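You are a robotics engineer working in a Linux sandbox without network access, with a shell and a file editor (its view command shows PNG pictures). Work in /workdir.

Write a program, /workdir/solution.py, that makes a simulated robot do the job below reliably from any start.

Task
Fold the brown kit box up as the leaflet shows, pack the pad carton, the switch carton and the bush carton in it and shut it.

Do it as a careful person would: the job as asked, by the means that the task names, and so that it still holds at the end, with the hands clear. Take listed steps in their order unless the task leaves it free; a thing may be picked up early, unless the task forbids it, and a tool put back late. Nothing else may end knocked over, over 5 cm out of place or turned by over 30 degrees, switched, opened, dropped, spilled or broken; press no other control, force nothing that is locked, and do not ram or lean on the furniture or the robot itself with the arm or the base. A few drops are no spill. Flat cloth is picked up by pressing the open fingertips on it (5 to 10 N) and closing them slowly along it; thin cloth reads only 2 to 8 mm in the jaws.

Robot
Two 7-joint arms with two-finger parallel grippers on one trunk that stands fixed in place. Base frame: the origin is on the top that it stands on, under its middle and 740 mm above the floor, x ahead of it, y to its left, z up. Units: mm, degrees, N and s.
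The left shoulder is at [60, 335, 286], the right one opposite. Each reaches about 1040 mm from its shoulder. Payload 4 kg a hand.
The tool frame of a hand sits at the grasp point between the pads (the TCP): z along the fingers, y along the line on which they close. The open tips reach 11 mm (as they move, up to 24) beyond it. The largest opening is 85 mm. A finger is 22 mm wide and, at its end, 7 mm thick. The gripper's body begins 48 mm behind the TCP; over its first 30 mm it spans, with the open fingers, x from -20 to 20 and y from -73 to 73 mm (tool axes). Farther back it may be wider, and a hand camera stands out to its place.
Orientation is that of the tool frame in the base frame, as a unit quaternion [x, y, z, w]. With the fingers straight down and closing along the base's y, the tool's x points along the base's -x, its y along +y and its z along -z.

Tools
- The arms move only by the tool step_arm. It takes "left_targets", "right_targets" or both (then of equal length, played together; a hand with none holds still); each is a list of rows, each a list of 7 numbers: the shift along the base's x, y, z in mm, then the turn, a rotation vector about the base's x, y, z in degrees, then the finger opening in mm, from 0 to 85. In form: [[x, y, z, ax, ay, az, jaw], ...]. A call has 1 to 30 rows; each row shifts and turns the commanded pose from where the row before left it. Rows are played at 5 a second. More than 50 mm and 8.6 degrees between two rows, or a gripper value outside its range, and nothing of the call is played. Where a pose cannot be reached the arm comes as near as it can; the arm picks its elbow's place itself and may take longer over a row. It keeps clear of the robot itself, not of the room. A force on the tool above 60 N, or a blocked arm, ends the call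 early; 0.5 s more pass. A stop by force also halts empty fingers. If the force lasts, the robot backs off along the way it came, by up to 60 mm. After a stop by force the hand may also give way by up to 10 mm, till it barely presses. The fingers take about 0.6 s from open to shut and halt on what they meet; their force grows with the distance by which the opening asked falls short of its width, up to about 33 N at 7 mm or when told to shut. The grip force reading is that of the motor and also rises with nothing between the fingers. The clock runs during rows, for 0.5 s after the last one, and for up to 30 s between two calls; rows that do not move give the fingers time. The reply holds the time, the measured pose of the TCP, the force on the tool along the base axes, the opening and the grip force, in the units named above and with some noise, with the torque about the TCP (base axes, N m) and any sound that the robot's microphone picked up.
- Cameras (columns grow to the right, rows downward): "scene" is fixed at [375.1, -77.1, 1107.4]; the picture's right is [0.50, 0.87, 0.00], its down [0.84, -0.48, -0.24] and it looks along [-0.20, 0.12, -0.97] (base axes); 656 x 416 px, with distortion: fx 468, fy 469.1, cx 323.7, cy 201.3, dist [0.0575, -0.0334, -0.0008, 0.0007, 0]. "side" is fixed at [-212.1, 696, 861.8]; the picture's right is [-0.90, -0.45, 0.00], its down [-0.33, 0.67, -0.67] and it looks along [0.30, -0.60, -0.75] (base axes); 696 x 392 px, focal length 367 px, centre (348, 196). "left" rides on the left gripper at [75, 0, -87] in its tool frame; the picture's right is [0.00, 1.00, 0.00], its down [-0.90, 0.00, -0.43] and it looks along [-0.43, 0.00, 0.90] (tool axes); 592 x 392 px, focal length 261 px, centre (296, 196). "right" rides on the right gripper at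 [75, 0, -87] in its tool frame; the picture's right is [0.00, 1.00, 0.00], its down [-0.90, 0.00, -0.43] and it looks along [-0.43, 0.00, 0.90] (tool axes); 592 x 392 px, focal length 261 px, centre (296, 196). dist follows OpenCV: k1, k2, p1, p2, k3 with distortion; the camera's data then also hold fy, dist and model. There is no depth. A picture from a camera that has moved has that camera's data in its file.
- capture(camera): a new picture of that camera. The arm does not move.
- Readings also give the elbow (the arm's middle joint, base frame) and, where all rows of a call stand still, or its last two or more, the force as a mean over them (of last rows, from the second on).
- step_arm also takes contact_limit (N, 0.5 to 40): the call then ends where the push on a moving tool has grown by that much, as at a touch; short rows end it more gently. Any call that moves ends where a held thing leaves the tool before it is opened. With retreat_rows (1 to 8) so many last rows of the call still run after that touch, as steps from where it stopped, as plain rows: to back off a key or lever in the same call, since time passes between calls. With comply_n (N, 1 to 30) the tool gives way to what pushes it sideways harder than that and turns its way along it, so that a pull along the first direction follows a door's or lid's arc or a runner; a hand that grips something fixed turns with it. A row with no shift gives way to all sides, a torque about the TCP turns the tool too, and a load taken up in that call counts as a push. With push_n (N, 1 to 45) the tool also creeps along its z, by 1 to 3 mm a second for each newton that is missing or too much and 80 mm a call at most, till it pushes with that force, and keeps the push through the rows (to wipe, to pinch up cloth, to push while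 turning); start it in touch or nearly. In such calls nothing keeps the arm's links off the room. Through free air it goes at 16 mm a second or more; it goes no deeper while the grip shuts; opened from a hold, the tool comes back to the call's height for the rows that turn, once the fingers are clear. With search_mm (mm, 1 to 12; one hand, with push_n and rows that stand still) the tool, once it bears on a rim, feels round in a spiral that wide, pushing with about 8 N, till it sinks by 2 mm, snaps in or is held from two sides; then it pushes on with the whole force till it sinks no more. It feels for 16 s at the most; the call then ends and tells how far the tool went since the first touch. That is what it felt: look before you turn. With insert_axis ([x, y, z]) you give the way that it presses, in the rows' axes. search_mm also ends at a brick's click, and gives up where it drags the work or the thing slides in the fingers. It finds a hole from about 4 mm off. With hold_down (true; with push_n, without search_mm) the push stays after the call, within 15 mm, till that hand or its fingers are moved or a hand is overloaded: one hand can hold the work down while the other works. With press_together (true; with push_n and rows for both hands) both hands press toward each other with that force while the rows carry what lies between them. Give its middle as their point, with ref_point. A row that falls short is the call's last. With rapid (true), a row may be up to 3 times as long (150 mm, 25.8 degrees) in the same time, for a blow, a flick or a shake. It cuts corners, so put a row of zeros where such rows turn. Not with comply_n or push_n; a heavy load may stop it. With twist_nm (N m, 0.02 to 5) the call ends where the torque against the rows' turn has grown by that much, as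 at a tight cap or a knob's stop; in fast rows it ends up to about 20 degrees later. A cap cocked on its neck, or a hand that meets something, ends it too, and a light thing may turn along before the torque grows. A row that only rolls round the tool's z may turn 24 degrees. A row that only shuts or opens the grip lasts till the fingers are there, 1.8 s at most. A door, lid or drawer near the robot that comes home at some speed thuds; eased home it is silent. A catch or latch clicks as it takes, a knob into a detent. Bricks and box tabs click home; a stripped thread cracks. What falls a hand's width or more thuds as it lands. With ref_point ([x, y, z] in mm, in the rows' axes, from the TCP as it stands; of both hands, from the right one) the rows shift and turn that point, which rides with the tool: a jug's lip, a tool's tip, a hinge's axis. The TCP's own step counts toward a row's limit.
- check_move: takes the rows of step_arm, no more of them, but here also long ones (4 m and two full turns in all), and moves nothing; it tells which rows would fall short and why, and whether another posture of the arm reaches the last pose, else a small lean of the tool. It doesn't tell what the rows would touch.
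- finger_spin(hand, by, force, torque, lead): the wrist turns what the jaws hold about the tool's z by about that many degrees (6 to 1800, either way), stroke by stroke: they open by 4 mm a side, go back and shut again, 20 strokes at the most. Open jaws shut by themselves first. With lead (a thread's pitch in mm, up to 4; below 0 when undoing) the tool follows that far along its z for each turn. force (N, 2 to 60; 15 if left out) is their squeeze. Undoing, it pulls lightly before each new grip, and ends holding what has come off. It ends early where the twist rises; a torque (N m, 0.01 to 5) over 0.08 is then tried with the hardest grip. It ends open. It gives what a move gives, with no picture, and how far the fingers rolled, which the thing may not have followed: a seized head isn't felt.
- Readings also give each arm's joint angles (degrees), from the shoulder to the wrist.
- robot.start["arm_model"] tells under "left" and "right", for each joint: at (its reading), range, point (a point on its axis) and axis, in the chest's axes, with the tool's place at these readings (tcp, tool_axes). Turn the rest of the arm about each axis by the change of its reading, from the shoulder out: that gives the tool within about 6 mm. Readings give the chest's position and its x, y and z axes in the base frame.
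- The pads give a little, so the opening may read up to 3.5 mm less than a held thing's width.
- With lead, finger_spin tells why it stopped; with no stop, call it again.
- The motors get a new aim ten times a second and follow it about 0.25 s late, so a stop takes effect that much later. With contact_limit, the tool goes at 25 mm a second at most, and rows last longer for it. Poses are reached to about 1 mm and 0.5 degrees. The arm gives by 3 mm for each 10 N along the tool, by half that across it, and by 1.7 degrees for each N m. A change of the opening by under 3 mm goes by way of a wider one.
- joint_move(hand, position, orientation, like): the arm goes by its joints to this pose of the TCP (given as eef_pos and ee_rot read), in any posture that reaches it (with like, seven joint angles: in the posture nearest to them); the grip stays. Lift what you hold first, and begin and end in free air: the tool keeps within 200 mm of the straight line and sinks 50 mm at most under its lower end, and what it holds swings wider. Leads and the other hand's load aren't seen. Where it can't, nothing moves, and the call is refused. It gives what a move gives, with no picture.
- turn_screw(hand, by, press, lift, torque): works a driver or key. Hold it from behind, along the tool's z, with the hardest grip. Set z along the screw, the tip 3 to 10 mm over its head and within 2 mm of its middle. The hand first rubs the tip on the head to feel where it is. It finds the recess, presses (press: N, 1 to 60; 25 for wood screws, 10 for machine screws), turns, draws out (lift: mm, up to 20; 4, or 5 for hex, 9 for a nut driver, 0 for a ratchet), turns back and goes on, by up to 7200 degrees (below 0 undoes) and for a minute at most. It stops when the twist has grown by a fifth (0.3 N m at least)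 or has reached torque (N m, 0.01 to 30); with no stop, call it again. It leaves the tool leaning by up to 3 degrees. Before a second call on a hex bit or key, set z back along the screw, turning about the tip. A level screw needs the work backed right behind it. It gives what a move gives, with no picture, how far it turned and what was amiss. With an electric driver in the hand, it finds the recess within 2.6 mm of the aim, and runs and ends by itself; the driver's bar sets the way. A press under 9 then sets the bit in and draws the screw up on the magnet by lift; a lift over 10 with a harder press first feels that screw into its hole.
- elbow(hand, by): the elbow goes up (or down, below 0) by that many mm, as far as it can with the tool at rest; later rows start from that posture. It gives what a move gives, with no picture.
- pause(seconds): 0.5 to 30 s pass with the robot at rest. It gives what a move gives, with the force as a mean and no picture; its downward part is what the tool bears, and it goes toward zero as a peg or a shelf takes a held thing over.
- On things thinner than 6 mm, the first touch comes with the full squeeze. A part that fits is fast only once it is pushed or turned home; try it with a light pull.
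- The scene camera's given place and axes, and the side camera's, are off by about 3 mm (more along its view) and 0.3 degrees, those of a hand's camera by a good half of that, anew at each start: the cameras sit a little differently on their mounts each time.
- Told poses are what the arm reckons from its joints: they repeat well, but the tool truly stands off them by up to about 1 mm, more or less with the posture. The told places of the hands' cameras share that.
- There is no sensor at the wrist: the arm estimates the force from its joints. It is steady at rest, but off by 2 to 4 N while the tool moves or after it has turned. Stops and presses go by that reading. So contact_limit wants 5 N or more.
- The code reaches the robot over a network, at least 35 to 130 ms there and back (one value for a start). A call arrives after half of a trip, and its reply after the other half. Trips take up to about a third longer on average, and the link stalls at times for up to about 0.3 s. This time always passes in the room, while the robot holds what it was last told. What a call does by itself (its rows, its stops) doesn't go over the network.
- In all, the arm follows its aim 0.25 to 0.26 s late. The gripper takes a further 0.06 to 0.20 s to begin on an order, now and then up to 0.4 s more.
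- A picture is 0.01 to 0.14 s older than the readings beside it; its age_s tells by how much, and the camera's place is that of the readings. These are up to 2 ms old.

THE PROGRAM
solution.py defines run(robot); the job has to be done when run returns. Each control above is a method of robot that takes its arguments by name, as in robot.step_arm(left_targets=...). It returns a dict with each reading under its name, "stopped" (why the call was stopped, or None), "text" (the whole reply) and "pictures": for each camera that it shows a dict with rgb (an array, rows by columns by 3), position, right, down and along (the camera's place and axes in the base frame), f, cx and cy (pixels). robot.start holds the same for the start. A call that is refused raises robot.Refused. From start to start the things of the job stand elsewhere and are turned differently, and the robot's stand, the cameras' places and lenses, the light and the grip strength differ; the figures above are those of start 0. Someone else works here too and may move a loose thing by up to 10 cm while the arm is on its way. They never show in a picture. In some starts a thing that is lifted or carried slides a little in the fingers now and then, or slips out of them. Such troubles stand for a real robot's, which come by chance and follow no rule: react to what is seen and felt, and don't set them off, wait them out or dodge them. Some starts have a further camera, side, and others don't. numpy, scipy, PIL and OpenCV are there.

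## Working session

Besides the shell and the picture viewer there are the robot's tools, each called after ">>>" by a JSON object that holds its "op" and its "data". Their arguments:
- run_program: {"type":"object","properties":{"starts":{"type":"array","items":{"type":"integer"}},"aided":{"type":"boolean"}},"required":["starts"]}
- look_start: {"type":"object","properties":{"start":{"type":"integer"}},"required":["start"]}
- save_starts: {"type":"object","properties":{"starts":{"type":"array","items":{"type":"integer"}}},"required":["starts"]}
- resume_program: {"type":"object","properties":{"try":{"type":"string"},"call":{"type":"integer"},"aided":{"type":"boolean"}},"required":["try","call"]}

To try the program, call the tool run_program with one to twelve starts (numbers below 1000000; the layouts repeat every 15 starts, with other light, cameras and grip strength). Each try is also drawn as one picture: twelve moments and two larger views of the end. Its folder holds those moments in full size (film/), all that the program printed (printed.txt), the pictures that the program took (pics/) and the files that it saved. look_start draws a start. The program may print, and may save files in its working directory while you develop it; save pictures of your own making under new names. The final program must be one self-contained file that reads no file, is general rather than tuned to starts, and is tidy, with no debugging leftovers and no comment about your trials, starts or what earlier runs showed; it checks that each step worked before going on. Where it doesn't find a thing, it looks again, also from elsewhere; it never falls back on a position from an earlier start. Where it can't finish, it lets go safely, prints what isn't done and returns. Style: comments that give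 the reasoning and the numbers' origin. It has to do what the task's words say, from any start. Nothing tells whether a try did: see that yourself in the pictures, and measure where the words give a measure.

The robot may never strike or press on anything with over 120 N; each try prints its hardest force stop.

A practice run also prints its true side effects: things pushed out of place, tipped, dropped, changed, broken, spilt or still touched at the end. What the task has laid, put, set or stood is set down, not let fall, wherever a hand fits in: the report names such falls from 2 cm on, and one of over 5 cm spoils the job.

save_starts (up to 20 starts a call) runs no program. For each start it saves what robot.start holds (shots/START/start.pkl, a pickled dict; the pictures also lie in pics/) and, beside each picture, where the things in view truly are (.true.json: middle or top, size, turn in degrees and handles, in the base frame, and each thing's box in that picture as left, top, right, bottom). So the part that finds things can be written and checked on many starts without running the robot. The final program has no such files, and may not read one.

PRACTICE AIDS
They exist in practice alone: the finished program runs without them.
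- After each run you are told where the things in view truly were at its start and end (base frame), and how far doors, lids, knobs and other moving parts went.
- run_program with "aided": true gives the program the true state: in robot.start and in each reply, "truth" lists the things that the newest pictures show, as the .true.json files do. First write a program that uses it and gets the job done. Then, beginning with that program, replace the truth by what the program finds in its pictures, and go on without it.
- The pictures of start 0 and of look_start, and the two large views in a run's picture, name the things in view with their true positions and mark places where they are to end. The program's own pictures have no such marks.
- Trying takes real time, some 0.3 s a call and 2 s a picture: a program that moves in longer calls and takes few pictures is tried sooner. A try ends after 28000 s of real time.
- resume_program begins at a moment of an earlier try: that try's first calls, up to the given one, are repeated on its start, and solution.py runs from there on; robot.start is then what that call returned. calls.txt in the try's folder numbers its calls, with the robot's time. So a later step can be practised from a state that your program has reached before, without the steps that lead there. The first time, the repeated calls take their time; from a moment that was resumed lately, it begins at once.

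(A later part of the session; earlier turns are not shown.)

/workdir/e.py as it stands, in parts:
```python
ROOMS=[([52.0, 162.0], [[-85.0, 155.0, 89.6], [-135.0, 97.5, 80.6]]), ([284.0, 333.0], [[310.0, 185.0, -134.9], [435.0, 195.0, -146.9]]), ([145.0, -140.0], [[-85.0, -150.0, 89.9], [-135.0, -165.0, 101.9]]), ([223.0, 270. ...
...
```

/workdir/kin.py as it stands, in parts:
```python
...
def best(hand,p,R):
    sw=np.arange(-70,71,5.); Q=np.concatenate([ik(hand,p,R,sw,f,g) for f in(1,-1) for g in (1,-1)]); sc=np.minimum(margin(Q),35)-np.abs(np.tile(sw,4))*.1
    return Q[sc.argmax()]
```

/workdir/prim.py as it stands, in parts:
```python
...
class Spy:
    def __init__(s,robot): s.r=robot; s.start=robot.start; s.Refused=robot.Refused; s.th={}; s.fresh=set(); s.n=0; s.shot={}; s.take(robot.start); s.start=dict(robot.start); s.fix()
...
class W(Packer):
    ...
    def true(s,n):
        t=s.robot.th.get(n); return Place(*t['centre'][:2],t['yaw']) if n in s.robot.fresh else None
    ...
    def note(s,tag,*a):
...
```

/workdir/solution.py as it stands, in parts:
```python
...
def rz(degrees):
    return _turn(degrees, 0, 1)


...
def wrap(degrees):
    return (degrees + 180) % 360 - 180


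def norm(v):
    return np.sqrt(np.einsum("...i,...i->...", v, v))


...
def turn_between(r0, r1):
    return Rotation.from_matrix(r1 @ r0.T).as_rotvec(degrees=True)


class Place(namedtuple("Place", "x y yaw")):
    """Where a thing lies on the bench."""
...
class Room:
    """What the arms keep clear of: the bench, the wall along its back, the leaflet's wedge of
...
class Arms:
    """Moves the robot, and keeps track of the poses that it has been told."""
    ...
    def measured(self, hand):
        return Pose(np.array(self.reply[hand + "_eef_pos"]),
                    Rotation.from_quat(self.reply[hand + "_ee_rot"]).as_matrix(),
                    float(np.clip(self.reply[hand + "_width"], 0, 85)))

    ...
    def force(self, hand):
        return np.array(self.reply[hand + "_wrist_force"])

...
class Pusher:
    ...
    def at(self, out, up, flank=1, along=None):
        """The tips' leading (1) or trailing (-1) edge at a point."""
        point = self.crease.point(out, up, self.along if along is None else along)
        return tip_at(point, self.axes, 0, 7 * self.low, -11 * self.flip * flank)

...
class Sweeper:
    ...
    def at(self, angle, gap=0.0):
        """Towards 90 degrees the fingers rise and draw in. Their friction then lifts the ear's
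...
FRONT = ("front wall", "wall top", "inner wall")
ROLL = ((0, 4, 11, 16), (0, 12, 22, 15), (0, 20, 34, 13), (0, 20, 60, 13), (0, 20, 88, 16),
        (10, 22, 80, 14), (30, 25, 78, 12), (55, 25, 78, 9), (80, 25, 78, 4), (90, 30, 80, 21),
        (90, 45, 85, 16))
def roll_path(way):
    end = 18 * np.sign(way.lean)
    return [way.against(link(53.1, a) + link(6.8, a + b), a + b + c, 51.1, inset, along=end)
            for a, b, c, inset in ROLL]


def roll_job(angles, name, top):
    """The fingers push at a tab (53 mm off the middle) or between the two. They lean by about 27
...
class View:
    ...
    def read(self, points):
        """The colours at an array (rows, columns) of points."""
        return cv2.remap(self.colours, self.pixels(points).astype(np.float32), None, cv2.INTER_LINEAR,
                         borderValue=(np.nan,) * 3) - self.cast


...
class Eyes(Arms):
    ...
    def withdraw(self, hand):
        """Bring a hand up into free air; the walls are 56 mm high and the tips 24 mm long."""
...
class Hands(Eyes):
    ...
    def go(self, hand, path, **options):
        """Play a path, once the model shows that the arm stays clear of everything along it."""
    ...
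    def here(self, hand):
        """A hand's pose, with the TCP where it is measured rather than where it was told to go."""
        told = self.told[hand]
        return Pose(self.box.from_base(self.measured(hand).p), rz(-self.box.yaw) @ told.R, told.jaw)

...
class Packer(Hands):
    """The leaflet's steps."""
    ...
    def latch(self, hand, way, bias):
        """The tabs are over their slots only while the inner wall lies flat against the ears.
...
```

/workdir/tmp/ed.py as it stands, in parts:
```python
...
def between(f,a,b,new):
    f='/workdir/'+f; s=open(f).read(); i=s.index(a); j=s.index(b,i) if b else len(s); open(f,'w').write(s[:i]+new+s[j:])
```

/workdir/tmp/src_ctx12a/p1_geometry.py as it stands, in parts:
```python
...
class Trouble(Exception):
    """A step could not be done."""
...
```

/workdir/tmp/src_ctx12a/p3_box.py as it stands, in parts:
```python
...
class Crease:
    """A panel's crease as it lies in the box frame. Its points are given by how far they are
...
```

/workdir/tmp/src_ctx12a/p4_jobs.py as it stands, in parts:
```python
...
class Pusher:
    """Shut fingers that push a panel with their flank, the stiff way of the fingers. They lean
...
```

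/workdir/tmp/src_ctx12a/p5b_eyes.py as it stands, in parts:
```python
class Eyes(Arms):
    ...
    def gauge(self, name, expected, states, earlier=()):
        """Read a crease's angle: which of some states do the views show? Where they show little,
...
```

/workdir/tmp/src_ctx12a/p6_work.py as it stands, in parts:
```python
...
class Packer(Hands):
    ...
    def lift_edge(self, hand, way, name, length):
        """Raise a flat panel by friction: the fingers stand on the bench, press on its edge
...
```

View /workdir/tmp/a.jpg

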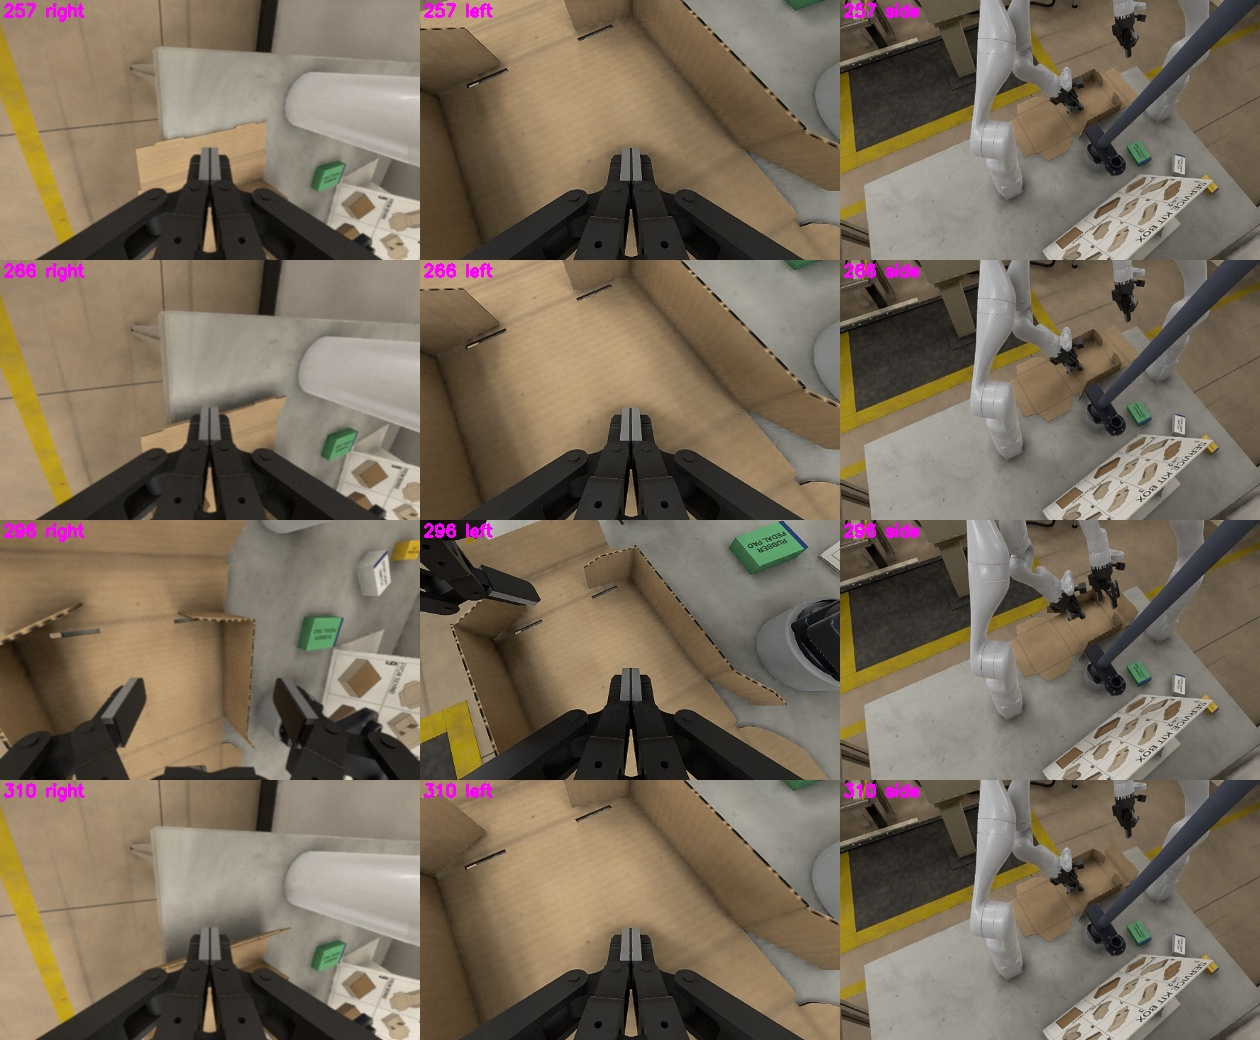

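```bash
cd /workdir && cat > tmp/diag.py <<'EOF'

ROOM10=%s
def truth(robot):
    T={}
    for c in ('side','right'):
        for t in robot.capture(camera=c).get('truth',[]): T[t['name'].replace('brown kit box ','')]=t
        if all(k in T for k in FRONT+('brown kit box',)): break
    return T
def ang(T): return [round(T[k]['now']) if k in T else None for k in FRONT]
def plc(T): t=T.get('brown kit box'); return t and Place(*t['centre'][:2],t['yaw'])
def setup(robot):
    P=Packer.__new__(Packer); Arms.__init__(P,robot); P.room=Room(*map(Place._make,ROOM10)); P.cartons={}; P.holding=None
    P.angles={'left side':85,'right side':85}; T=truth(robot); true=plc(T) or Place(216,-90,3); m=P.measured('right'); P.told['right']=m._replace(jaw=0); best=None
    for way in roll_job(P.angles,'front wall',90).ways:
        loc=way.at(124,4,along=18*np.sign(way.lean)); rv=turn_between(loc.R,m.R); e=norm(rv[:2])+abs(wrap(rv[2]-true.yaw))
        if best is None or e<best[0]: best=e,way,Place(*(m.p-rz(rv[2])@loc.p)[:2],rv[2])
    _,way,P.box=best; print('est',np.round(P.box,1),'true',np.round(true,1),'lean',way.lean,way.flip,ang(T))
    return P,way
def run(robot):
    P,way=setup(robot); bias=P.force('right')
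    for s,pose in zip(ROLL,roll_path(way)):
        P.go('right',[pose],mm=9); T=truth(robot); h=P.here('right').p-pose.p
        print(s,ang(T),np.round(P.force('right')-bias),'lag',np.round(h),plc(T) and np.round(plc(T)))
EOF
./py - <<'EOF'
exec(open('/workdir/e.py').readline())
s=open('/workdir/tmp/diag.py').read()%(ROOMS[10][1],); open('/workdir/tmp/diag1.py','w').write(s)
EOF
grep -n "truth" prim.py | cut -c1-220 | head -5; cat tmp/final_064.py tmp/diag1.py > solution.py
```

```text
18:        t=r.get('truth') or []
41:        REC.append(dict(kind=kind,args=args,n=r.n,reply={k:v for k,v in s.reply.items() if k not in('pictures','text','truth')},pics=r.shot,box=s.box and tuple(s.box),angles=dict(s.angles),
```

```bash
cd /workdir && sed -n 16,24p prim.py | cut -c1-240
```

```text
                except s.Refused: pass
    def take(s,r):
        t=r.get('truth') or []
        if isinstance(t,dict): t=t['things']
        for x in t: k=x['name'].replace('brown kit box ','').replace('lid wing','wing').replace('lid flap','flap'); s.th[k]=x; s.fresh.add(k)
        for x in t:
            if x['name']=='brown kit box' and x['tilt']>3: x['centre']=list(x['centre']-rz(x['yaw'])@Y*(86.9*(1-cos(x['tilt']))))
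    def __getattr__(s,name):
        def call(**k):
```

>>> {"op": "resume_program", "data": {"try": "066_start205", "call": 270, "aided": true}}

```text
start 205: the program ran to its end; ended at 470 s after 24 calls; force stops 0; side effects: kit box is still touched; picture: runs/067_start205/film.png
truly, at the start (base frame, mm): brown kit box middle [55.0, 159.0, 2.0], turned 3.0 degrees; pad carton middle [79.0, -111.0, 10.0], turned -3.0 degrees; brown kit box inside top [55.0, 161.0, 3.0], turned 3.0 degrees; switch carton middle [156.0, -178.0, 13.0], turned -178.0 degrees; bush carton middle [215.0, -42.0, 10.0], turned -39.0 degrees; brown kit box right front ear middle [184.0, 54.0, 2.0], turned to -0.0 degrees (shut 90.0, open 0.0); brown kit box right side middle [178.0, 166.0, 2.0], turned to 0.0 degrees (shut 90.0, open 0.0); brown kit box right back ear middle [172.0, 278.0, 2.0], turned to 0.0 degrees (shut 90.0, open 0.0); brown kit box inner wall middle [64.0, -13.0, 2.0], turned to -0.0 degrees (shut 90.0, open 0.0); brown kit box wall top middle [63.0, 17.0, 2.0], turned to -0.0 degrees (shut 90.0, open 0.0); brown kit box front wall middle [61.0, 46.0, 2.0], turned to -0.0 degrees (shut 90.0, open 0.0); brown kit box right lid wing middle [156.0, 390.0, 2.0], turned to 0.0 degrees (shut 90.0, open 0.0)
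truly, at the end (base frame, mm): brown kit box middle [221.0, -98.0, 1.0], turned 4.0 degrees; pad carton middle [-59.0, -146.0, 10.0], turned -2.0 degrees; brown kit box inside top [221.0, -97.0, 3.0], turned 4.0 degrees; switch carton middle [-160.0, -246.0, 13.0], turned 136.0 degrees; bush carton middle [-260.0, -295.0, 10.0], turned 6.0 degrees; brown kit box back wall middle [214.0, 15.0, 2.0], turned to 0.2 degrees (shut 90.0, open 0.0); brown kit box right front ear middle [293.0, -181.0, 28.0], turned to 83.6 degrees (shut 90.0, open 0.0); brown kit box right side middle [317.0, -92.0, 28.0], turned to 90.4 degrees (shut 90.0, open 0.0); brown kit box front wall middle [228.0, -212.0, 2.0], turned to 0.3 degrees (shut 90.0, open 0.0); brown kit box left side middle [124.0, -104.0, 28.0], turned to 89.4 degrees (shut 90.0, open 0.0); brown kit box left front ear middle [159.0, -190.0, 28.0], turned to 82.5 degrees (shut 90.0, open 0.0); brown kit box left back ear middle [103.0, 3.0, 28.0], turned to -29.0 degrees (shut 90.0, open 0.0); brown kit box wall top middle [230.0, -241.0, 2.0], turned to 2.0 degrees (shut 90.0, open 0.0); brown kit box right back ear middle [326.0, 16.0, 28.0], turned to -32.5 degrees (shut 90.0, open 0.0); brown kit box inner wall middle [231.0, -262.0, 22.0], turned to 47.1 degrees (shut 90.0, open 0.0); brown kit box lid middle [207.0, 122.0, 2.0], turned to -0.2 degrees (shut 90.0, open 0.0)
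truly, parts that move: brown kit box right front ear turns from 90 (shut) to 0 (open) degrees: -0 at the start, -64.1 to 144.9 on the way, 83.6 at the end; brown kit box right side turns from 90 (shut) to 0 (open) degrees: 0 at the start, 0 to 156.6 on the way, 90.4 at the end; brown kit box right back ear turns from 90 (shut) to 0 (open) degrees: 0 at the start, -64.1 to 0.1 on the way, -32.5 at the end; brown kit box inner wall turns from 90 (shut) to 0 (open) degrees: -0 at the start, -0 to 91.7 on the way, 47.1 at the end; brown kit box wall top turns from 90 (shut) to 0 (open) degrees: -0 at the start, -0 to 15.6 on the way, 2 at the end; brown kit box front wall turns from 90 (shut) to 0 (open) degrees: -0 at the start, -0.1 to 13 on the way, 0.3 at the end; brown kit box right lid wing turns from 90 (shut) to 0 (open) degrees: 0 at the start, 0 to 0 on the way, 0 at the end; brown kit box left front ear turns from 90 (shut) to 0 (open) degrees: -0 at the start, -60.6 to 143.3 on the way, 82.5 at the end
est [221.2 -97.    3.2] true [221. -98.   4.] lean -27 1 [0, 2, 16]
(0, 4, 11, 16) [0, 2, 16] [-2. -4.  2.] lag [-0. -1. -0.] [221. -98.   4.]
(0, 12, 22, 15) [1, 8, 26] [-1. -5.  1.] lag [-0. -2. -0.] [221. -98.   4.]
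(0, 20, 34, 13) [4, 13, 38] [-2. -8.  0.] lag [-0. -2. -0.] [221. -98.   4.]
(0, 20, 60, 13) [3, 16, 62] [-1. -6.  1.] lag [-1. -2. -0.] [221. -98.   4.]
(0, 20, 88, 16) [4, 14, 92] [-0. -5.  2.] lag [-1. -1. -1.] [221. -98.   4.]
(10, 22, 80, 14) [13, 13, 88] [-1. -5. -0.] lag [-0. -1. -1.] [221. -98.   4.]
(30, 25, 78, 12) [0, 2, 47] [-1. -1.  3.] lag [-0.  1. -0.] [221. -98.   4.]
(55, 25, 78, 9) [0, 2, 47] [-2. -4.  2.] lag [-0. -0. -0.] [221. -98.   4.]
(80, 25, 78, 4) [0, 2, 47] [-2. -3.  2.] lag [-0.  0. -0.] [221. -98.   4.]
(90, 30, 80, 21) [0, 2, 47] [-2. -3.  1.] lag [-0.  0. -1.] [221. -98.   4.]
(90, 45, 85, 16) [0, 2, 47] [-2. -2.  0.] lag [-0. -0. -1.] [221. -98.   4.]
```

```bash
cd /workdir && cat > tmp/diag2.py <<'EOF'
ROLL = ((0, 4, 11, 16), (0, 12, 22, 18), (0, 20, 34, 21), (0, 20, 60, 26), (0, 20, 88, 27),
        (10, 22, 80, 26), (30, 25, 78, 24), (55, 25, 78, 16), (80, 25, 78, 4), (90, 30, 80, 21),
        (90, 45, 85, 16))
_run=run
def run(robot):
    P,way=setup(robot); bias=P.force('right')
    for k,(s,pose) in enumerate(zip(ROLL,roll_path(way))):
        P.go('right',[pose],mm=9)
        if k>2: T=truth(robot); print(s,ang(T),np.round(P.force('right')-bias),plc(T) and np.round(plc(T)))
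    P.latch('right',way,bias); print(P.clicks,ang(truth(robot)))
EOF
cat tmp/final_064.py tmp/diag1.py tmp/diag2.py > solution.py
```

```text
(no output)
```

>>> {"op": "resume_program", "data": {"try": "066_start205", "call": 270, "aided": true}}

```text
start 205: the program ran to its end; ended at 506 s after 45 calls; force stops 0; side effects: kit box is still touched; picture: runs/068_start205/film.png
truly, at the start (base frame, mm): brown kit box middle [55.0, 159.0, 2.0], turned 3.0 degrees; pad carton middle [79.0, -111.0, 10.0], turned -3.0 degrees; brown kit box inside top [55.0, 161.0, 3.0], turned 3.0 degrees; switch carton middle [156.0, -178.0, 13.0], turned -178.0 degrees; bush carton middle [215.0, -42.0, 10.0], turned -39.0 degrees; brown kit box right front ear middle [184.0, 54.0, 2.0], turned to -0.0 degrees (shut 90.0, open 0.0); brown kit box right side middle [178.0, 166.0, 2.0], turned to 0.0 degrees (shut 90.0, open 0.0); brown kit box right back ear middle [172.0, 278.0, 2.0], turned to 0.0 degrees (shut 90.0, open 0.0); brown kit box inner wall middle [64.0, -13.0, 2.0], turned to -0.0 degrees (shut 90.0, open 0.0); brown kit box wall top middle [63.0, 17.0, 2.0], turned to -0.0 degrees (shut 90.0, open 0.0); brown kit box front wall middle [61.0, 46.0, 2.0], turned to -0.0 degrees (shut 90.0, open 0.0); brown kit box right lid wing middle [156.0, 390.0, 2.0], turned to 0.0 degrees (shut 90.0, open 0.0)
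truly, at the end (base frame, mm): brown kit box middle [220.0, -99.0, 2.0], turned 3.0 degrees; pad carton middle [-59.0, -146.0, 10.0], turned -2.0 degrees; brown kit box inside top [220.0, -97.0, 3.0], turned 3.0 degrees; switch carton middle [-160.0, -246.0, 13.0], turned 136.0 degrees; bush carton middle [-260.0, -295.0, 10.0], turned 6.0 degrees; brown kit box back wall middle [214.0, 14.0, 2.0], turned to 0.0 degrees (shut 90.0, open 0.0); brown kit box left front ear middle [156.0, -190.0, 30.0], turned to 82.5 degrees (shut 90.0, open 0.0); brown kit box front wall middle [227.0, -212.0, 7.0], turned to 11.0 degrees (shut 90.0, open 0.0); brown kit box left side middle [122.0, -105.0, 28.0], turned to 85.3 degrees (shut 90.0, open 0.0); brown kit box wall top middle [229.0, -241.0, 12.0], turned to 2.3 degrees (shut 90.0, open 0.0); brown kit box right front ear middle [298.0, -189.0, 31.0], turned to 67.0 degrees (shut 90.0, open 0.0); brown kit box inner wall middle [230.0, -256.0, 36.0], turned to 49.6 degrees (shut 90.0, open 0.0); brown kit box left back ear middle [101.0, 3.0, 27.0], turned to -29.0 degrees (shut 90.0, open 0.0); brown kit box right side middle [319.0, -93.0, 28.0], turned to 84.0 degrees (shut 90.0, open 0.0); brown kit box right back ear middle [329.0, 16.0, 26.0], turned to -32.5 degrees (shut 90.0, open 0.0); brown kit box lid middle [207.0, 122.0, 2.0], turned to -0.0 degrees (shut 90.0, open 0.0)
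truly, parts that move: brown kit box right front ear turns from 90 (shut) to 0 (open) degrees: -0 at the start, -0 to 83.7 on the way, 67 at the end; brown kit box right side turns from 90 (shut) to 0 (open) degrees: 0 at the start, 0 to 90.4 on the way, 84 at the end; brown kit box right back ear turns from 90 (shut) to 0 (open) degrees: 0 at the start, -32.6 to 0 on the way, -32.5 at the end; brown kit box inner wall turns from 90 (shut) to 0 (open) degrees: -0 at the start, -0 to 92.3 on the way, 49.6 at the end; brown kit box wall top turns from 90 (shut) to 0 (open) degrees: -0 at the start, -0 to 13.9 on the way, 2.3 at the end; brown kit box front wall turns from 90 (shut) to 0 (open) degrees: -0 at the start, -0.1 to 28.7 on the way, 11 at the end; brown kit box right lid wing turns from 90 (shut) to 0 (open) degrees: 0 at the start, 0 to 0 on the way, 0 at the end; brown kit box back wall turns from 90 (shut) to 0 (open) degrees: 0.2 at the start, 0 to 0.2 on the way, 0 at the end
est [221.2 -97.    3.2] true [221. -98.   4.] lean -27 1 [0, 2, 16]
(0, 20, 60, 26) [1, 14, 68] [ 0. -4.  2.] [221. -98.   4.]
(0, 20, 88, 27) [1, 14, 92] [-1. -6.  2.] [221. -98.   4.]
(10, 22, 80, 26) [12, 12, 88] [-0. -4.  1.] [221. -98.   4.]
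(30, 25, 78, 24) [29, 12, 90] [-1. -6.  1.] [221. -98.   4.]
(55, 25, 78, 16) [15, 2, 50] [-1. -3.  2.] [221. -98.   4.]
(80, 25, 78, 4) [15, 2, 50] [-2. -2.  1.] [221. -98.   4.]
(90, 30, 80, 21) [15, 2, 50] [-2. -2.  2.] [221. -98.   4.]
(90, 45, 85, 16) [15, 2, 50] [-1. -3. -0.] [221. -98.   4.]
0 [11, 2, 50]
```

```bash
cd /workdir && cat > tmp/diag2.py <<'EOF'
ROLL = ((0, 4, 11, 16), (0, 12, 22, 18), (0, 20, 34, 22), (0, 20, 60, 28), (0, 20, 85, 29),
        (15, 22, 78, 28), (30, 22, 78, 28), (45, 22, 78, 27), (62, 22, 78, 26), (80, 22, 78, 24),
        (90, 25, 78, 35), (90, 30, 80, 21), (90, 45, 85, 16))
def run(robot):
    P,way=setup(robot); bias=P.force('right')
    for k,(s,pose) in enumerate(zip(ROLL,roll_path(way))):
        P.go('right',[pose],mm=9)
        if k>3: T=truth(robot); print(s,ang(T),np.round(P.force('right')-bias),plc(T) and np.round(plc(T)))
    P.latch('right',way,bias); print(P.clicks,ang(truth(robot)))
EOF
cat tmp/final_064.py tmp/diag1.py tmp/diag2.py > solution.py
```

```text
(no output)
```

>>> {"op": "resume_program", "data": {"try": "066_start205", "call": 270, "aided": true}}

```text
start 205: the program ran to its end; ended at 488 s after 35 calls; force stops 0; side effects: kit box is still touched; picture: runs/069_start205/film.png
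truly, at the start (base frame, mm): brown kit box middle [55.0, 159.0, 2.0], turned 3.0 degrees; pad carton middle [79.0, -111.0, 10.0], turned -3.0 degrees; brown kit box inside top [55.0, 161.0, 3.0], turned 3.0 degrees; switch carton middle [156.0, -178.0, 13.0], turned -178.0 degrees; bush carton middle [215.0, -42.0, 10.0], turned -39.0 degrees; brown kit box right front ear middle [184.0, 54.0, 2.0], turned to -0.0 degrees (shut 90.0, open 0.0); brown kit box right side middle [178.0, 166.0, 2.0], turned to 0.0 degrees (shut 90.0, open 0.0); brown kit box right back ear middle [172.0, 278.0, 2.0], turned to 0.0 degrees (shut 90.0, open 0.0); brown kit box inner wall middle [64.0, -13.0, 2.0], turned to -0.0 degrees (shut 90.0, open 0.0); brown kit box wall top middle [63.0, 17.0, 2.0], turned to -0.0 degrees (shut 90.0, open 0.0); brown kit box front wall middle [61.0, 46.0, 2.0], turned to -0.0 degrees (shut 90.0, open 0.0); brown kit box right lid wing middle [156.0, 390.0, 2.0], turned to 0.0 degrees (shut 90.0, open 0.0)
truly, at the end (base frame, mm): brown kit box middle [220.0, -103.0, 2.0], turned 2.0 degrees; pad carton middle [-59.0, -146.0, 10.0], turned -2.0 degrees; brown kit box inside top [220.0, -102.0, 3.0], turned 2.0 degrees; switch carton middle [-160.0, -246.0, 13.0], turned 136.0 degrees; bush carton middle [-260.0, -295.0, 10.0], turned 6.0 degrees; brown kit box wall top middle [223.0, -187.0, 55.0], turned to 89.1 degrees (shut 90.0, open 0.0); brown kit box inner wall middle [223.0, -183.0, 29.0], turned to 90.1 degrees (shut 90.0, open 0.0); brown kit box front wall middle [224.0, -190.0, 28.0], turned to 89.5 degrees (shut 90.0, open 0.0); brown kit box back wall middle [215.0, 10.0, 2.0], turned to 0.1 degrees (shut 90.0, open 0.0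); brown kit box left front ear middle [156.0, -190.0, 28.0], turned to 89.6 degrees (shut 90.0, open 0.0); brown kit box left side middle [123.0, -107.0, 28.0], turned to 89.2 degrees (shut 90.0, open 0.0); brown kit box right front ear middle [291.0, -184.0, 28.0], turned to 89.6 degrees (shut 90.0, open 0.0); brown kit box left back ear middle [105.0, 1.0, 28.0], turned to -29.0 degrees (shut 90.0, open 0.0); brown kit box right side middle [317.0, -100.0, 28.0], turned to 89.2 degrees (shut 90.0, open 0.0); brown kit box right back ear middle [328.0, 9.0, 28.0], turned to -32.5 degrees (shut 90.0, open 0.0); brown kit box lid middle [211.0, 118.0, 2.0], turned to -0.2 degrees (shut 90.0, open 0.0)
truly, parts that move: brown kit box right front ear turns from 90 (shut) to 0 (open) degrees: -0 at the start, -0 to 90 on the way, 89.6 at the end; brown kit box right side turns from 90 (shut) to 0 (open) degrees: 0 at the start, 0 to 90.4 on the way, 89.2 at the end; brown kit box right back ear turns from 90 (shut) to 0 (open) degrees: 0 at the start, -32.6 to 0 on the way, -32.5 at the end; brown kit box inner wall turns from 90 (shut) to 0 (open) degrees: -0 at the start, -0 to 124.9 on the way, 90.1 at the end; brown kit box wall top turns from 90 (shut) to 0 (open) degrees: -0 at the start, -0 to 90.2 on the way, 89.1 at the end; brown kit box front wall turns from 90 (shut) to 0 (open) degrees: -0 at the start, -0.1 to 90.6 on the way, 89.5 at the end; brown kit box right lid wing turns from 90 (shut) to 0 (open) degrees: 0 at the start, 0 to 0 on the way, 0 at the end; brown kit box back wall turns from 90 (shut) to 0 (open) degrees: 0.2 at the start, 0.1 to 0.3 on the way, 0.1 at the end
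est [221.2 -97.    3.2] true [221. -98.   4.] lean -27 1 [0, 2, 16]
(0, 20, 85, 29) [0, 14, 90] [-1. -6.  2.] [221. -98.   4.]
(15, 22, 78, 28) [15, 13, 86] [-1. -6.  1.] [221. -98.   4.]
(30, 22, 78, 28) [27, 13, 87] [-1. -6.  1.] [221. -98.   4.]
(45, 22, 78, 27) [41, 13, 87] [-1. -5.  3.] [221. -98.   4.]
(62, 22, 78, 26) [57, 12, 89] [-2. -7.  3.] [221. -98.   4.]
(80, 22, 78, 24) [73, 12, 90] [-2. -5.  4.] [221. -98.   4.]
(90, 25, 78, 35) [89, 11, 86] [-1. -4.  4.] [221. -98.   4.]
(90, 30, 80, 21) [90, 12, 94] [-1. -3.  3.] [221. -98.   4.]
(90, 45, 85, 16) [90, 13, 112] [-0. -1.  5.] [221. -98.   4.]
2 [90, 89, 90]
```

```bash
cd /workdir && cat > tmp/diag3.py <<'EOF'
def run(robot):
    global ROLL
    P,way=setup(robot); h='right'; end=18*np.sign(way.lean)
    def say(w): T=truth(robot); print(w,ang(T),[round(T[k]['now']) for k in T if 'front ear' in k],plc(T) and np.round(plc(T)),np.round(P.force(h)),P.clicks)
    def again():
        P.withdraw(h); P.go(h,[way.at(124,95)],mm=25,jaw=30); say('left'); P.go(h,[way.at(124,4,along=end)],mm=20); b=P.force(h); P.go(h,roll_path(way),mm=9); say('over'); return b
    NEW,ROLL=ROLL,OLD; bias=P.force(h); P.go(h,roll_path(way),mm=9); say('old'); P.latch(h,way,bias); ROLL=NEW
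    again(); bias=again(); P.latch(h,way,bias); say('end')
EOF
(cat tmp/final_064.py tmp/diag1.py; echo 'OLD=ROLL'; cat tmp/diag2.py tmp/diag3.py) > solution.py
```

```text
(no output)
```

>>> {"op": "resume_program", "data": {"try": "066_start205", "call": 270, "aided": true}}

```text
start 205: the program ran to its end; ended at 526 s after 40 calls; force stops 0; side effects: kit box is still touched; picture: runs/070_start205/film.png
truly, at the start (base frame, mm): brown kit box middle [55.0, 159.0, 2.0], turned 3.0 degrees; pad carton middle [79.0, -111.0, 10.0], turned -3.0 degrees; brown kit box inside top [55.0, 161.0, 3.0], turned 3.0 degrees; switch carton middle [156.0, -178.0, 13.0], turned -178.0 degrees; bush carton middle [215.0, -42.0, 10.0], turned -39.0 degrees; brown kit box right front ear middle [184.0, 54.0, 2.0], turned to -0.0 degrees (shut 90.0, open 0.0); brown kit box right side middle [178.0, 166.0, 2.0], turned to 0.0 degrees (shut 90.0, open 0.0); brown kit box right back ear middle [172.0, 278.0, 2.0], turned to 0.0 degrees (shut 90.0, open 0.0); brown kit box inner wall middle [64.0, -13.0, 2.0], turned to -0.0 degrees (shut 90.0, open 0.0); brown kit box wall top middle [63.0, 17.0, 2.0], turned to -0.0 degrees (shut 90.0, open 0.0); brown kit box front wall middle [61.0, 46.0, 2.0], turned to -0.0 degrees (shut 90.0, open 0.0); brown kit box right lid wing middle [156.0, 390.0, 2.0], turned to 0.0 degrees (shut 90.0, open 0.0)
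truly, at the end (base frame, mm): brown kit box middle [220.0, -115.0, 2.0], turned 1.0 degrees; pad carton middle [-59.0, -146.0, 10.0], turned -2.0 degrees; brown kit box inside top [220.0, -114.0, 3.0], turned 1.0 degrees; switch carton middle [-160.0, -246.0, 13.0], turned 136.0 degrees; bush carton middle [-260.0, -295.0, 10.0], turned 6.0 degrees; brown kit box back wall middle [218.0, -2.0, 2.0], turned to 0.0 degrees (shut 90.0, open 0.0); brown kit box wall top middle [222.0, -199.0, 55.0], turned to 90.6 degrees (shut 90.0, open 0.0); brown kit box inner wall middle [222.0, -195.0, 28.0], turned to 88.7 degrees (shut 90.0, open 0.0); brown kit box front wall middle [222.0, -202.0, 28.0], turned to 89.5 degrees (shut 90.0, open 0.0); brown kit box left front ear middle [155.0, -200.0, 28.0], turned to 89.6 degrees (shut 90.0, open 0.0); brown kit box left side middle [123.0, -118.0, 28.0], turned to 89.4 degrees (shut 90.0, open 0.0); brown kit box right front ear middle [289.0, -197.0, 28.0], turned to 89.6 degrees (shut 90.0, open 0.0); brown kit box left back ear middle [107.0, -9.0, 28.0], turned to -29.0 degrees (shut 90.0, open 0.0); brown kit box right side middle [317.0, -113.0, 28.0], turned to 89.4 degrees (shut 90.0, open 0.0); brown kit box right back ear middle [330.0, -5.0, 28.0], turned to -32.5 degrees (shut 90.0, open 0.0); brown kit box lid middle [215.0, 106.0, 2.0], turned to -0.0 degrees (shut 90.0, open 0.0)
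truly, parts that move: brown kit box right front ear turns from 90 (shut) to 0 (open) degrees: -0 at the start, -0 to 90 on the way, 89.6 at the end; brown kit box right side turns from 90 (shut) to 0 (open) degrees: 0 at the start, 0 to 90.4 on the way, 89.4 at the end; brown kit box right back ear turns from 90 (shut) to 0 (open) degrees: 0 at the start, -32.6 to 0 on the way, -32.5 at the end; brown kit box inner wall turns from 90 (shut) to 0 (open) degrees: -0 at the start, -0 to 125 on the way, 88.7 at the end; brown kit box wall top turns from 90 (shut) to 0 (open) degrees: -0 at the start, -0 to 91.1 on the way, 90.6 at the end; brown kit box front wall turns from 90 (shut) to 0 (open) degrees: -0 at the start, -0 to 90.6 on the way, 89.5 at the end; brown kit box right lid wing turns from 90 (shut) to 0 (open) degrees: 0 at the start, 0 to 0 on the way, 0 at the end; brown kit box back wall turns from 90 (shut) to 0 (open) degrees: 0.2 at the start, 0 to 0.4 on the way, 0 at the end
est [221.2 -97.    3.2] true [221. -98.   4.] lean -27 1 [0, 2, 16]
old [90, 13, 110] [90, 90] [221. -98.   4.] [0. 3. 4.] 0
left [90, 89, 90] [90, 90] [ 220. -104.    2.] [-3.  2. -1.] 2
over [90, 89, 90] [90, 90] [ 220. -104.    2.] [-1.  2.  0.] 2
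left [90, 89, 90] [90, 90] [ 220. -104.    2.] [-2.  2. -0.] 2
over [90, 89, 90] [90, 90] [ 220. -104.    2.] [-1.  1. -0.] 2
end [90, 91, 89] [90, 90] [ 220. -115.    1.] [-3.  2.  1.] 2
```

```bash
cd /workdir && (cat tmp/final_064.py tmp/diag1.py; echo 'OLD=ROLL[:6]+((14,22,80,-8),)+ROLL[6:]'; cat tmp/diag2.py tmp/diag3.py) > solution.py
```

```text
(no output)
```

>>> {"op": "resume_program", "data": {"try": "066_start205", "call": 270, "aided": true}}

```text
start 205: the program crashed; ended at 526 s after 40 calls; force stops 1, the hardest at 60 N; side effects: kit box is still touched; kit box inner is still touched; picture: runs/071_start205/film.png
truly, at the start (base frame, mm): brown kit box middle [55.0, 159.0, 2.0], turned 3.0 degrees; pad carton middle [79.0, -111.0, 10.0], turned -3.0 degrees; brown kit box inside top [55.0, 161.0, 3.0], turned 3.0 degrees; switch carton middle [156.0, -178.0, 13.0], turned -178.0 degrees; bush carton middle [215.0, -42.0, 10.0], turned -39.0 degrees; brown kit box right front ear middle [184.0, 54.0, 2.0], turned to -0.0 degrees (shut 90.0, open 0.0); brown kit box right side middle [178.0, 166.0, 2.0], turned to 0.0 degrees (shut 90.0, open 0.0); brown kit box right back ear middle [172.0, 278.0, 2.0], turned to 0.0 degrees (shut 90.0, open 0.0); brown kit box inner wall middle [64.0, -13.0, 2.0], turned to -0.0 degrees (shut 90.0, open 0.0); brown kit box wall top middle [63.0, 17.0, 2.0], turned to -0.0 degrees (shut 90.0, open 0.0); brown kit box front wall middle [61.0, 46.0, 2.0], turned to -0.0 degrees (shut 90.0, open 0.0); brown kit box right lid wing middle [156.0, 390.0, 2.0], turned to 0.0 degrees (shut 90.0, open 0.0)
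truly, at the end (base frame, mm): brown kit box middle [221.0, -101.0, 2.0], turned 4.0 degrees; pad carton middle [-59.0, -146.0, 10.0], turned -2.0 degrees; brown kit box inside top [221.0, -99.0, 3.0], turned 4.0 degrees; switch carton middle [-160.0, -246.0, 13.0], turned 136.0 degrees; bush carton middle [-260.0, -295.0, 10.0], turned 6.0 degrees; brown kit box inner wall middle [225.0, -163.0, 50.0], turned to 103.9 degrees (shut 90.0, open 0.0); brown kit box wall top middle [226.0, -187.0, 58.0], turned to 13.0 degrees (shut 90.0, open 0.0); brown kit box back wall middle [214.0, 13.0, 2.0], turned to 0.2 degrees (shut 90.0, open 0.0); brown kit box front wall middle [226.0, -187.0, 28.0], turned to 89.6 degrees (shut 90.0, open 0.0); brown kit box right front ear middle [297.0, -179.0, 32.0], turned to 89.8 degrees (shut 90.0, open 0.0); brown kit box right side middle [321.0, -94.0, 28.0], turned to 81.7 degrees (shut 90.0, open 0.0); brown kit box left front ear middle [156.0, -188.0, 31.0], turned to 89.6 degrees (shut 90.0, open 0.0); brown kit box left side middle [122.0, -107.0, 28.0], turned to 84.0 degrees (shut 90.0, open 0.0); brown kit box left back ear middle [101.0, 1.0, 26.0], turned to -29.0 degrees (shut 90.0, open 0.0); brown kit box right back ear middle [330.0, 14.0, 25.0], turned to -32.5 degrees (shut 90.0, open 0.0); brown kit box lid middle [207.0, 120.0, 2.0], turned to -0.3 degrees (shut 90.0, open 0.0)
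truly, parts that move: brown kit box right front ear turns from 90 (shut) to 0 (open) degrees: -0 at the start, -0 to 91.5 on the way, 89.8 at the end; brown kit box right side turns from 90 (shut) to 0 (open) degrees: 0 at the start, 0 to 90.4 on the way, 81.7 at the end; brown kit box right back ear turns from 90 (shut) to 0 (open) degrees: 0 at the start, -32.6 to 0 on the way, -32.5 at the end; brown kit box inner wall turns from 90 (shut) to 0 (open) degrees: -0 at the start, -0 to 103.9 on the way, 103.9 at the end; brown kit box wall top turns from 90 (shut) to 0 (open) degrees: -0 at the start, -0 to 13 on the way, 13 at the end; brown kit box front wall turns from 90 (shut) to 0 (open) degrees: -0 at the start, -0 to 90.9 on the way, 89.6 at the end; brown kit box right lid wing turns from 90 (shut) to 0 (open) degrees: 0 at the start, 0 to 0 on the way, 0 at the end; brown kit box back wall turns from 90 (shut) to 0 (open) degrees: 0.2 at the start, 0.2 to 0.3 on the way, 0.2 at the end
est [221.2 -97.    3.2] true [221. -98.   4.] lean -27 1 [0, 2, 16]
old [0, 2, 44] [84, 82] [221. -98.   4.] [-1.  1.  0.] 0
left [0, 2, 43] [82, 65] [221. -99.   4.] [-1.  2.  2.] 0
over [8, 2, 48] [68, 82] [221. -99.   4.] [-1.  1.  0.] 0
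left [8, 2, 48] [82, 68] [221. -99.   4.] [-2.  3.  0.] 0
over [91, 11, 94] [92, 96] [221. -99.   4.] [-2. -7. 41.] 0
Traceback (most recent call last):
  File "solution.py", line 2583, in run
    again(); bias=again(); P.latch(h,way,bias); say('end')
                           ~~~~~~~^^^^^^^^^^^^
  File "solution.py", line 2385, in latch
    self.go(hand, [way.at(-17, 28, -1, end), way.at(-7, 22, -1, end), way.at(pull - 2, 15, -1, end)], mm=5)
    ~~~~~~~^^^^^^^^^^^^^^^^^^^^^^^^^^^^^^^^^^^^^^^^^^^^^^^^^^^^^^^^^^^^^^^^^^^^^^^^^^^^^^^^^^^^^^^^^^^^^^^^
  File "solution.py", line 2001, in go
    raise Trouble("the %s hand was stopped" % hand)
<run_path>.Trouble: the right hand was stopped
```

```bash
cd /workdir && sed -n 262,281p src/p4_jobs.py && cat > tmp/fix13.py <<'EOF'
from ed import *
f='src/p4_jobs.py'
between(f,'# Front wall, wall top and inner wall (degrees)','def roll_path','''# Front wall, wall top and inner wall (degrees) and the tips' inset, on the way over. The inner
# crease is folded first and goes soft. Then the wall top stays steep and carries the tabs clear
# over the floor; folded first itself, it would jam them on the floor short of their slots.
# The tips raise the front wall by friction. The nearer to the inner crease they press, the
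# harder it presses back: at 25 mm from it they hold, at 40 mm they are about to slide off.
FRONT = ("front wall", "wall top", "inner wall")
ROLL = ((0, 4, 11, 16), (0, 12, 22, 18), (0, 20, 34, 22), (0, 20, 60, 28), (0, 20, 85, 29),
        (15, 22, 78, 28), (30, 22, 78, 28), (45, 22, 78, 27), (62, 22, 78, 26), (80, 22, 78, 24),
        (90, 25, 78, 35), (90, 30, 80, 21), (90, 45, 85, 16))


''')
f='src/p6_work.py'
between(f,'''        path, end = roll_path(way), 18 * np.sign(way.lean)''','''        self.angles.update(step.result)

    def latch''','''        edge = Pusher(Crease("wall top", {}), way.along, way.lean, way.flip)
        self.lift_edge(hand, edge, "inner wall", 60.9 if way.along else 57.9)  # on a tab, or between them
        self.go(hand, [way.at(124, 4, along=18 * np.sign(way.lean))], mm=20)
        # Unless it latches it springs back, the less so the farther it had got.
        sprung = [dict(zip(FRONT, state)) for state in np.linspace((0, 2, 44), (50, 10, 65), 11)]
        self.angles.update(sprung[-1])
        bias, self.clicks = self.force(hand), 0
        try:
            self.go(hand, roll_path(way), mm=9)
            self.note("over", hand)  # dev
            self.latch(hand, way, bias)
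        except Trouble:
            if not self.clicks:  # once the tabs are home, a stop no longer matters
                raise
        self.withdraw(hand)
        if not self.clicks:
            if self.gauge("front wall", 50, sprung) < 25:  # with no wall there, the fingers pushed the ears out
                self.angles.update({ear.name: 55 for ear in FRONT_EARS})
                self.stages.insert(0, list(FRONT_EARS))
            raise Trouble("the tabs haven't clicked home")
''')
EOF
./py tmp/fix13.py; sed -n '/^class Cameras/,/def fit/p' src/p5_sight.py | head -40
```

```text
# - Wings and flap can only be creased with the bench behind the lid. The hand that presses the
#   lid down rocks the box onto it; afterwards it is rocked back.
# - The back wall only stays upright once the wings hook behind the back ears.
Step = namedtuple("Step", "name job top result")
SET_TIME = 4.5  # seconds; a longer hold adds nothing
SLOTS = {"pad": -2, "switch": 55, "bush": -57}  # a row across the box, with equal gaps of 11 mm
HANDLE = Step("flap", fold_job, 60, {"flap": 33})
STAGES = [
    [Step(s + " side", fold_job, 155, {s + " side": 89, s + " front ear": -30, s + " back ear": -30})
     for s in HANDS],
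    [Step(s + " front ear", ear_job, 152, {s + " front ear": 84}) for s in HANDS],
    [Step("front wall", roll_job, 90, dict.fromkeys(FRONT + ("left front ear", "right front ear"), 90))],
    [Step(s + " back ear", ear_job, 155, {s + " back ear": 89}) for s in HANDS],
    [HANDLE],
    [Step("back wall", raise_job, 96, {"back wall": 39, "flap": 16})],
    [Step(s + " wing", fold_job, 165, {s + " wing": 96}) for s in HANDS],
    [Step("flap", fold_job, 108, {"flap": 62})],
    [Step("floor", rock_job, 0, {"floor": 0, "back wall": 35})],
    *([Step(name, pack_job, 0, {})] for name in SLOTS),
    [Step("lid", shut_job, 90, {"back wall": 89, "lid": 91, "flap": 88})]]
class Cameras:
    """How the cameras truly sit, and their colour casts. Their errors are learnt, as in a Kalman
    filter, from the way in which they disagree about the box; that brings 3 to 10 mm down to 1."""

    def __init__(self, cameras):
        self.part = {camera: np.arange(3, 9) + 6 * k for k, camera in enumerate(cameras)}
        moving = np.array([camera in HANDS for camera in cameras])
        given = np.repeat([3.0, 0.3], 3)  # from the robot's description; 60 % of it on a hand
        self.spread = np.diag(np.r_[0, 0, 0, np.kron(np.where(moving, 0.6, 1.2), given)] ** 2)
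        # The box may have been nudged since the last look, and an arm's error varies with its posture.
        self.drift = np.diag(np.r_[6, 6, 2, np.kron(np.where(moving, 0.08, 0.01), given)] ** 2)
        self.state = np.zeros(len(self.drift))
        self.casts = {camera: np.zeros(3, np.float32) for camera in cameras}

    def correct(self, view):
        return view.correct(self.state[self.part[view.camera]], self.casts[view.camera])

    def balance(self, views, bare):
        """Learn the casts from some points of bare bench."""
        for camera, cast in self.casts.items():
            colours = np.vstack([view.read(bare[None])[0] + view.cast for view in views if view.camera == camera])
            if np.isfinite(colours[LIGHT]).sum() > 30:
                cast[1:] = np.nanmedian(colours, 0)[1:] - 0.05

    def fit(self, sightings, place):
```

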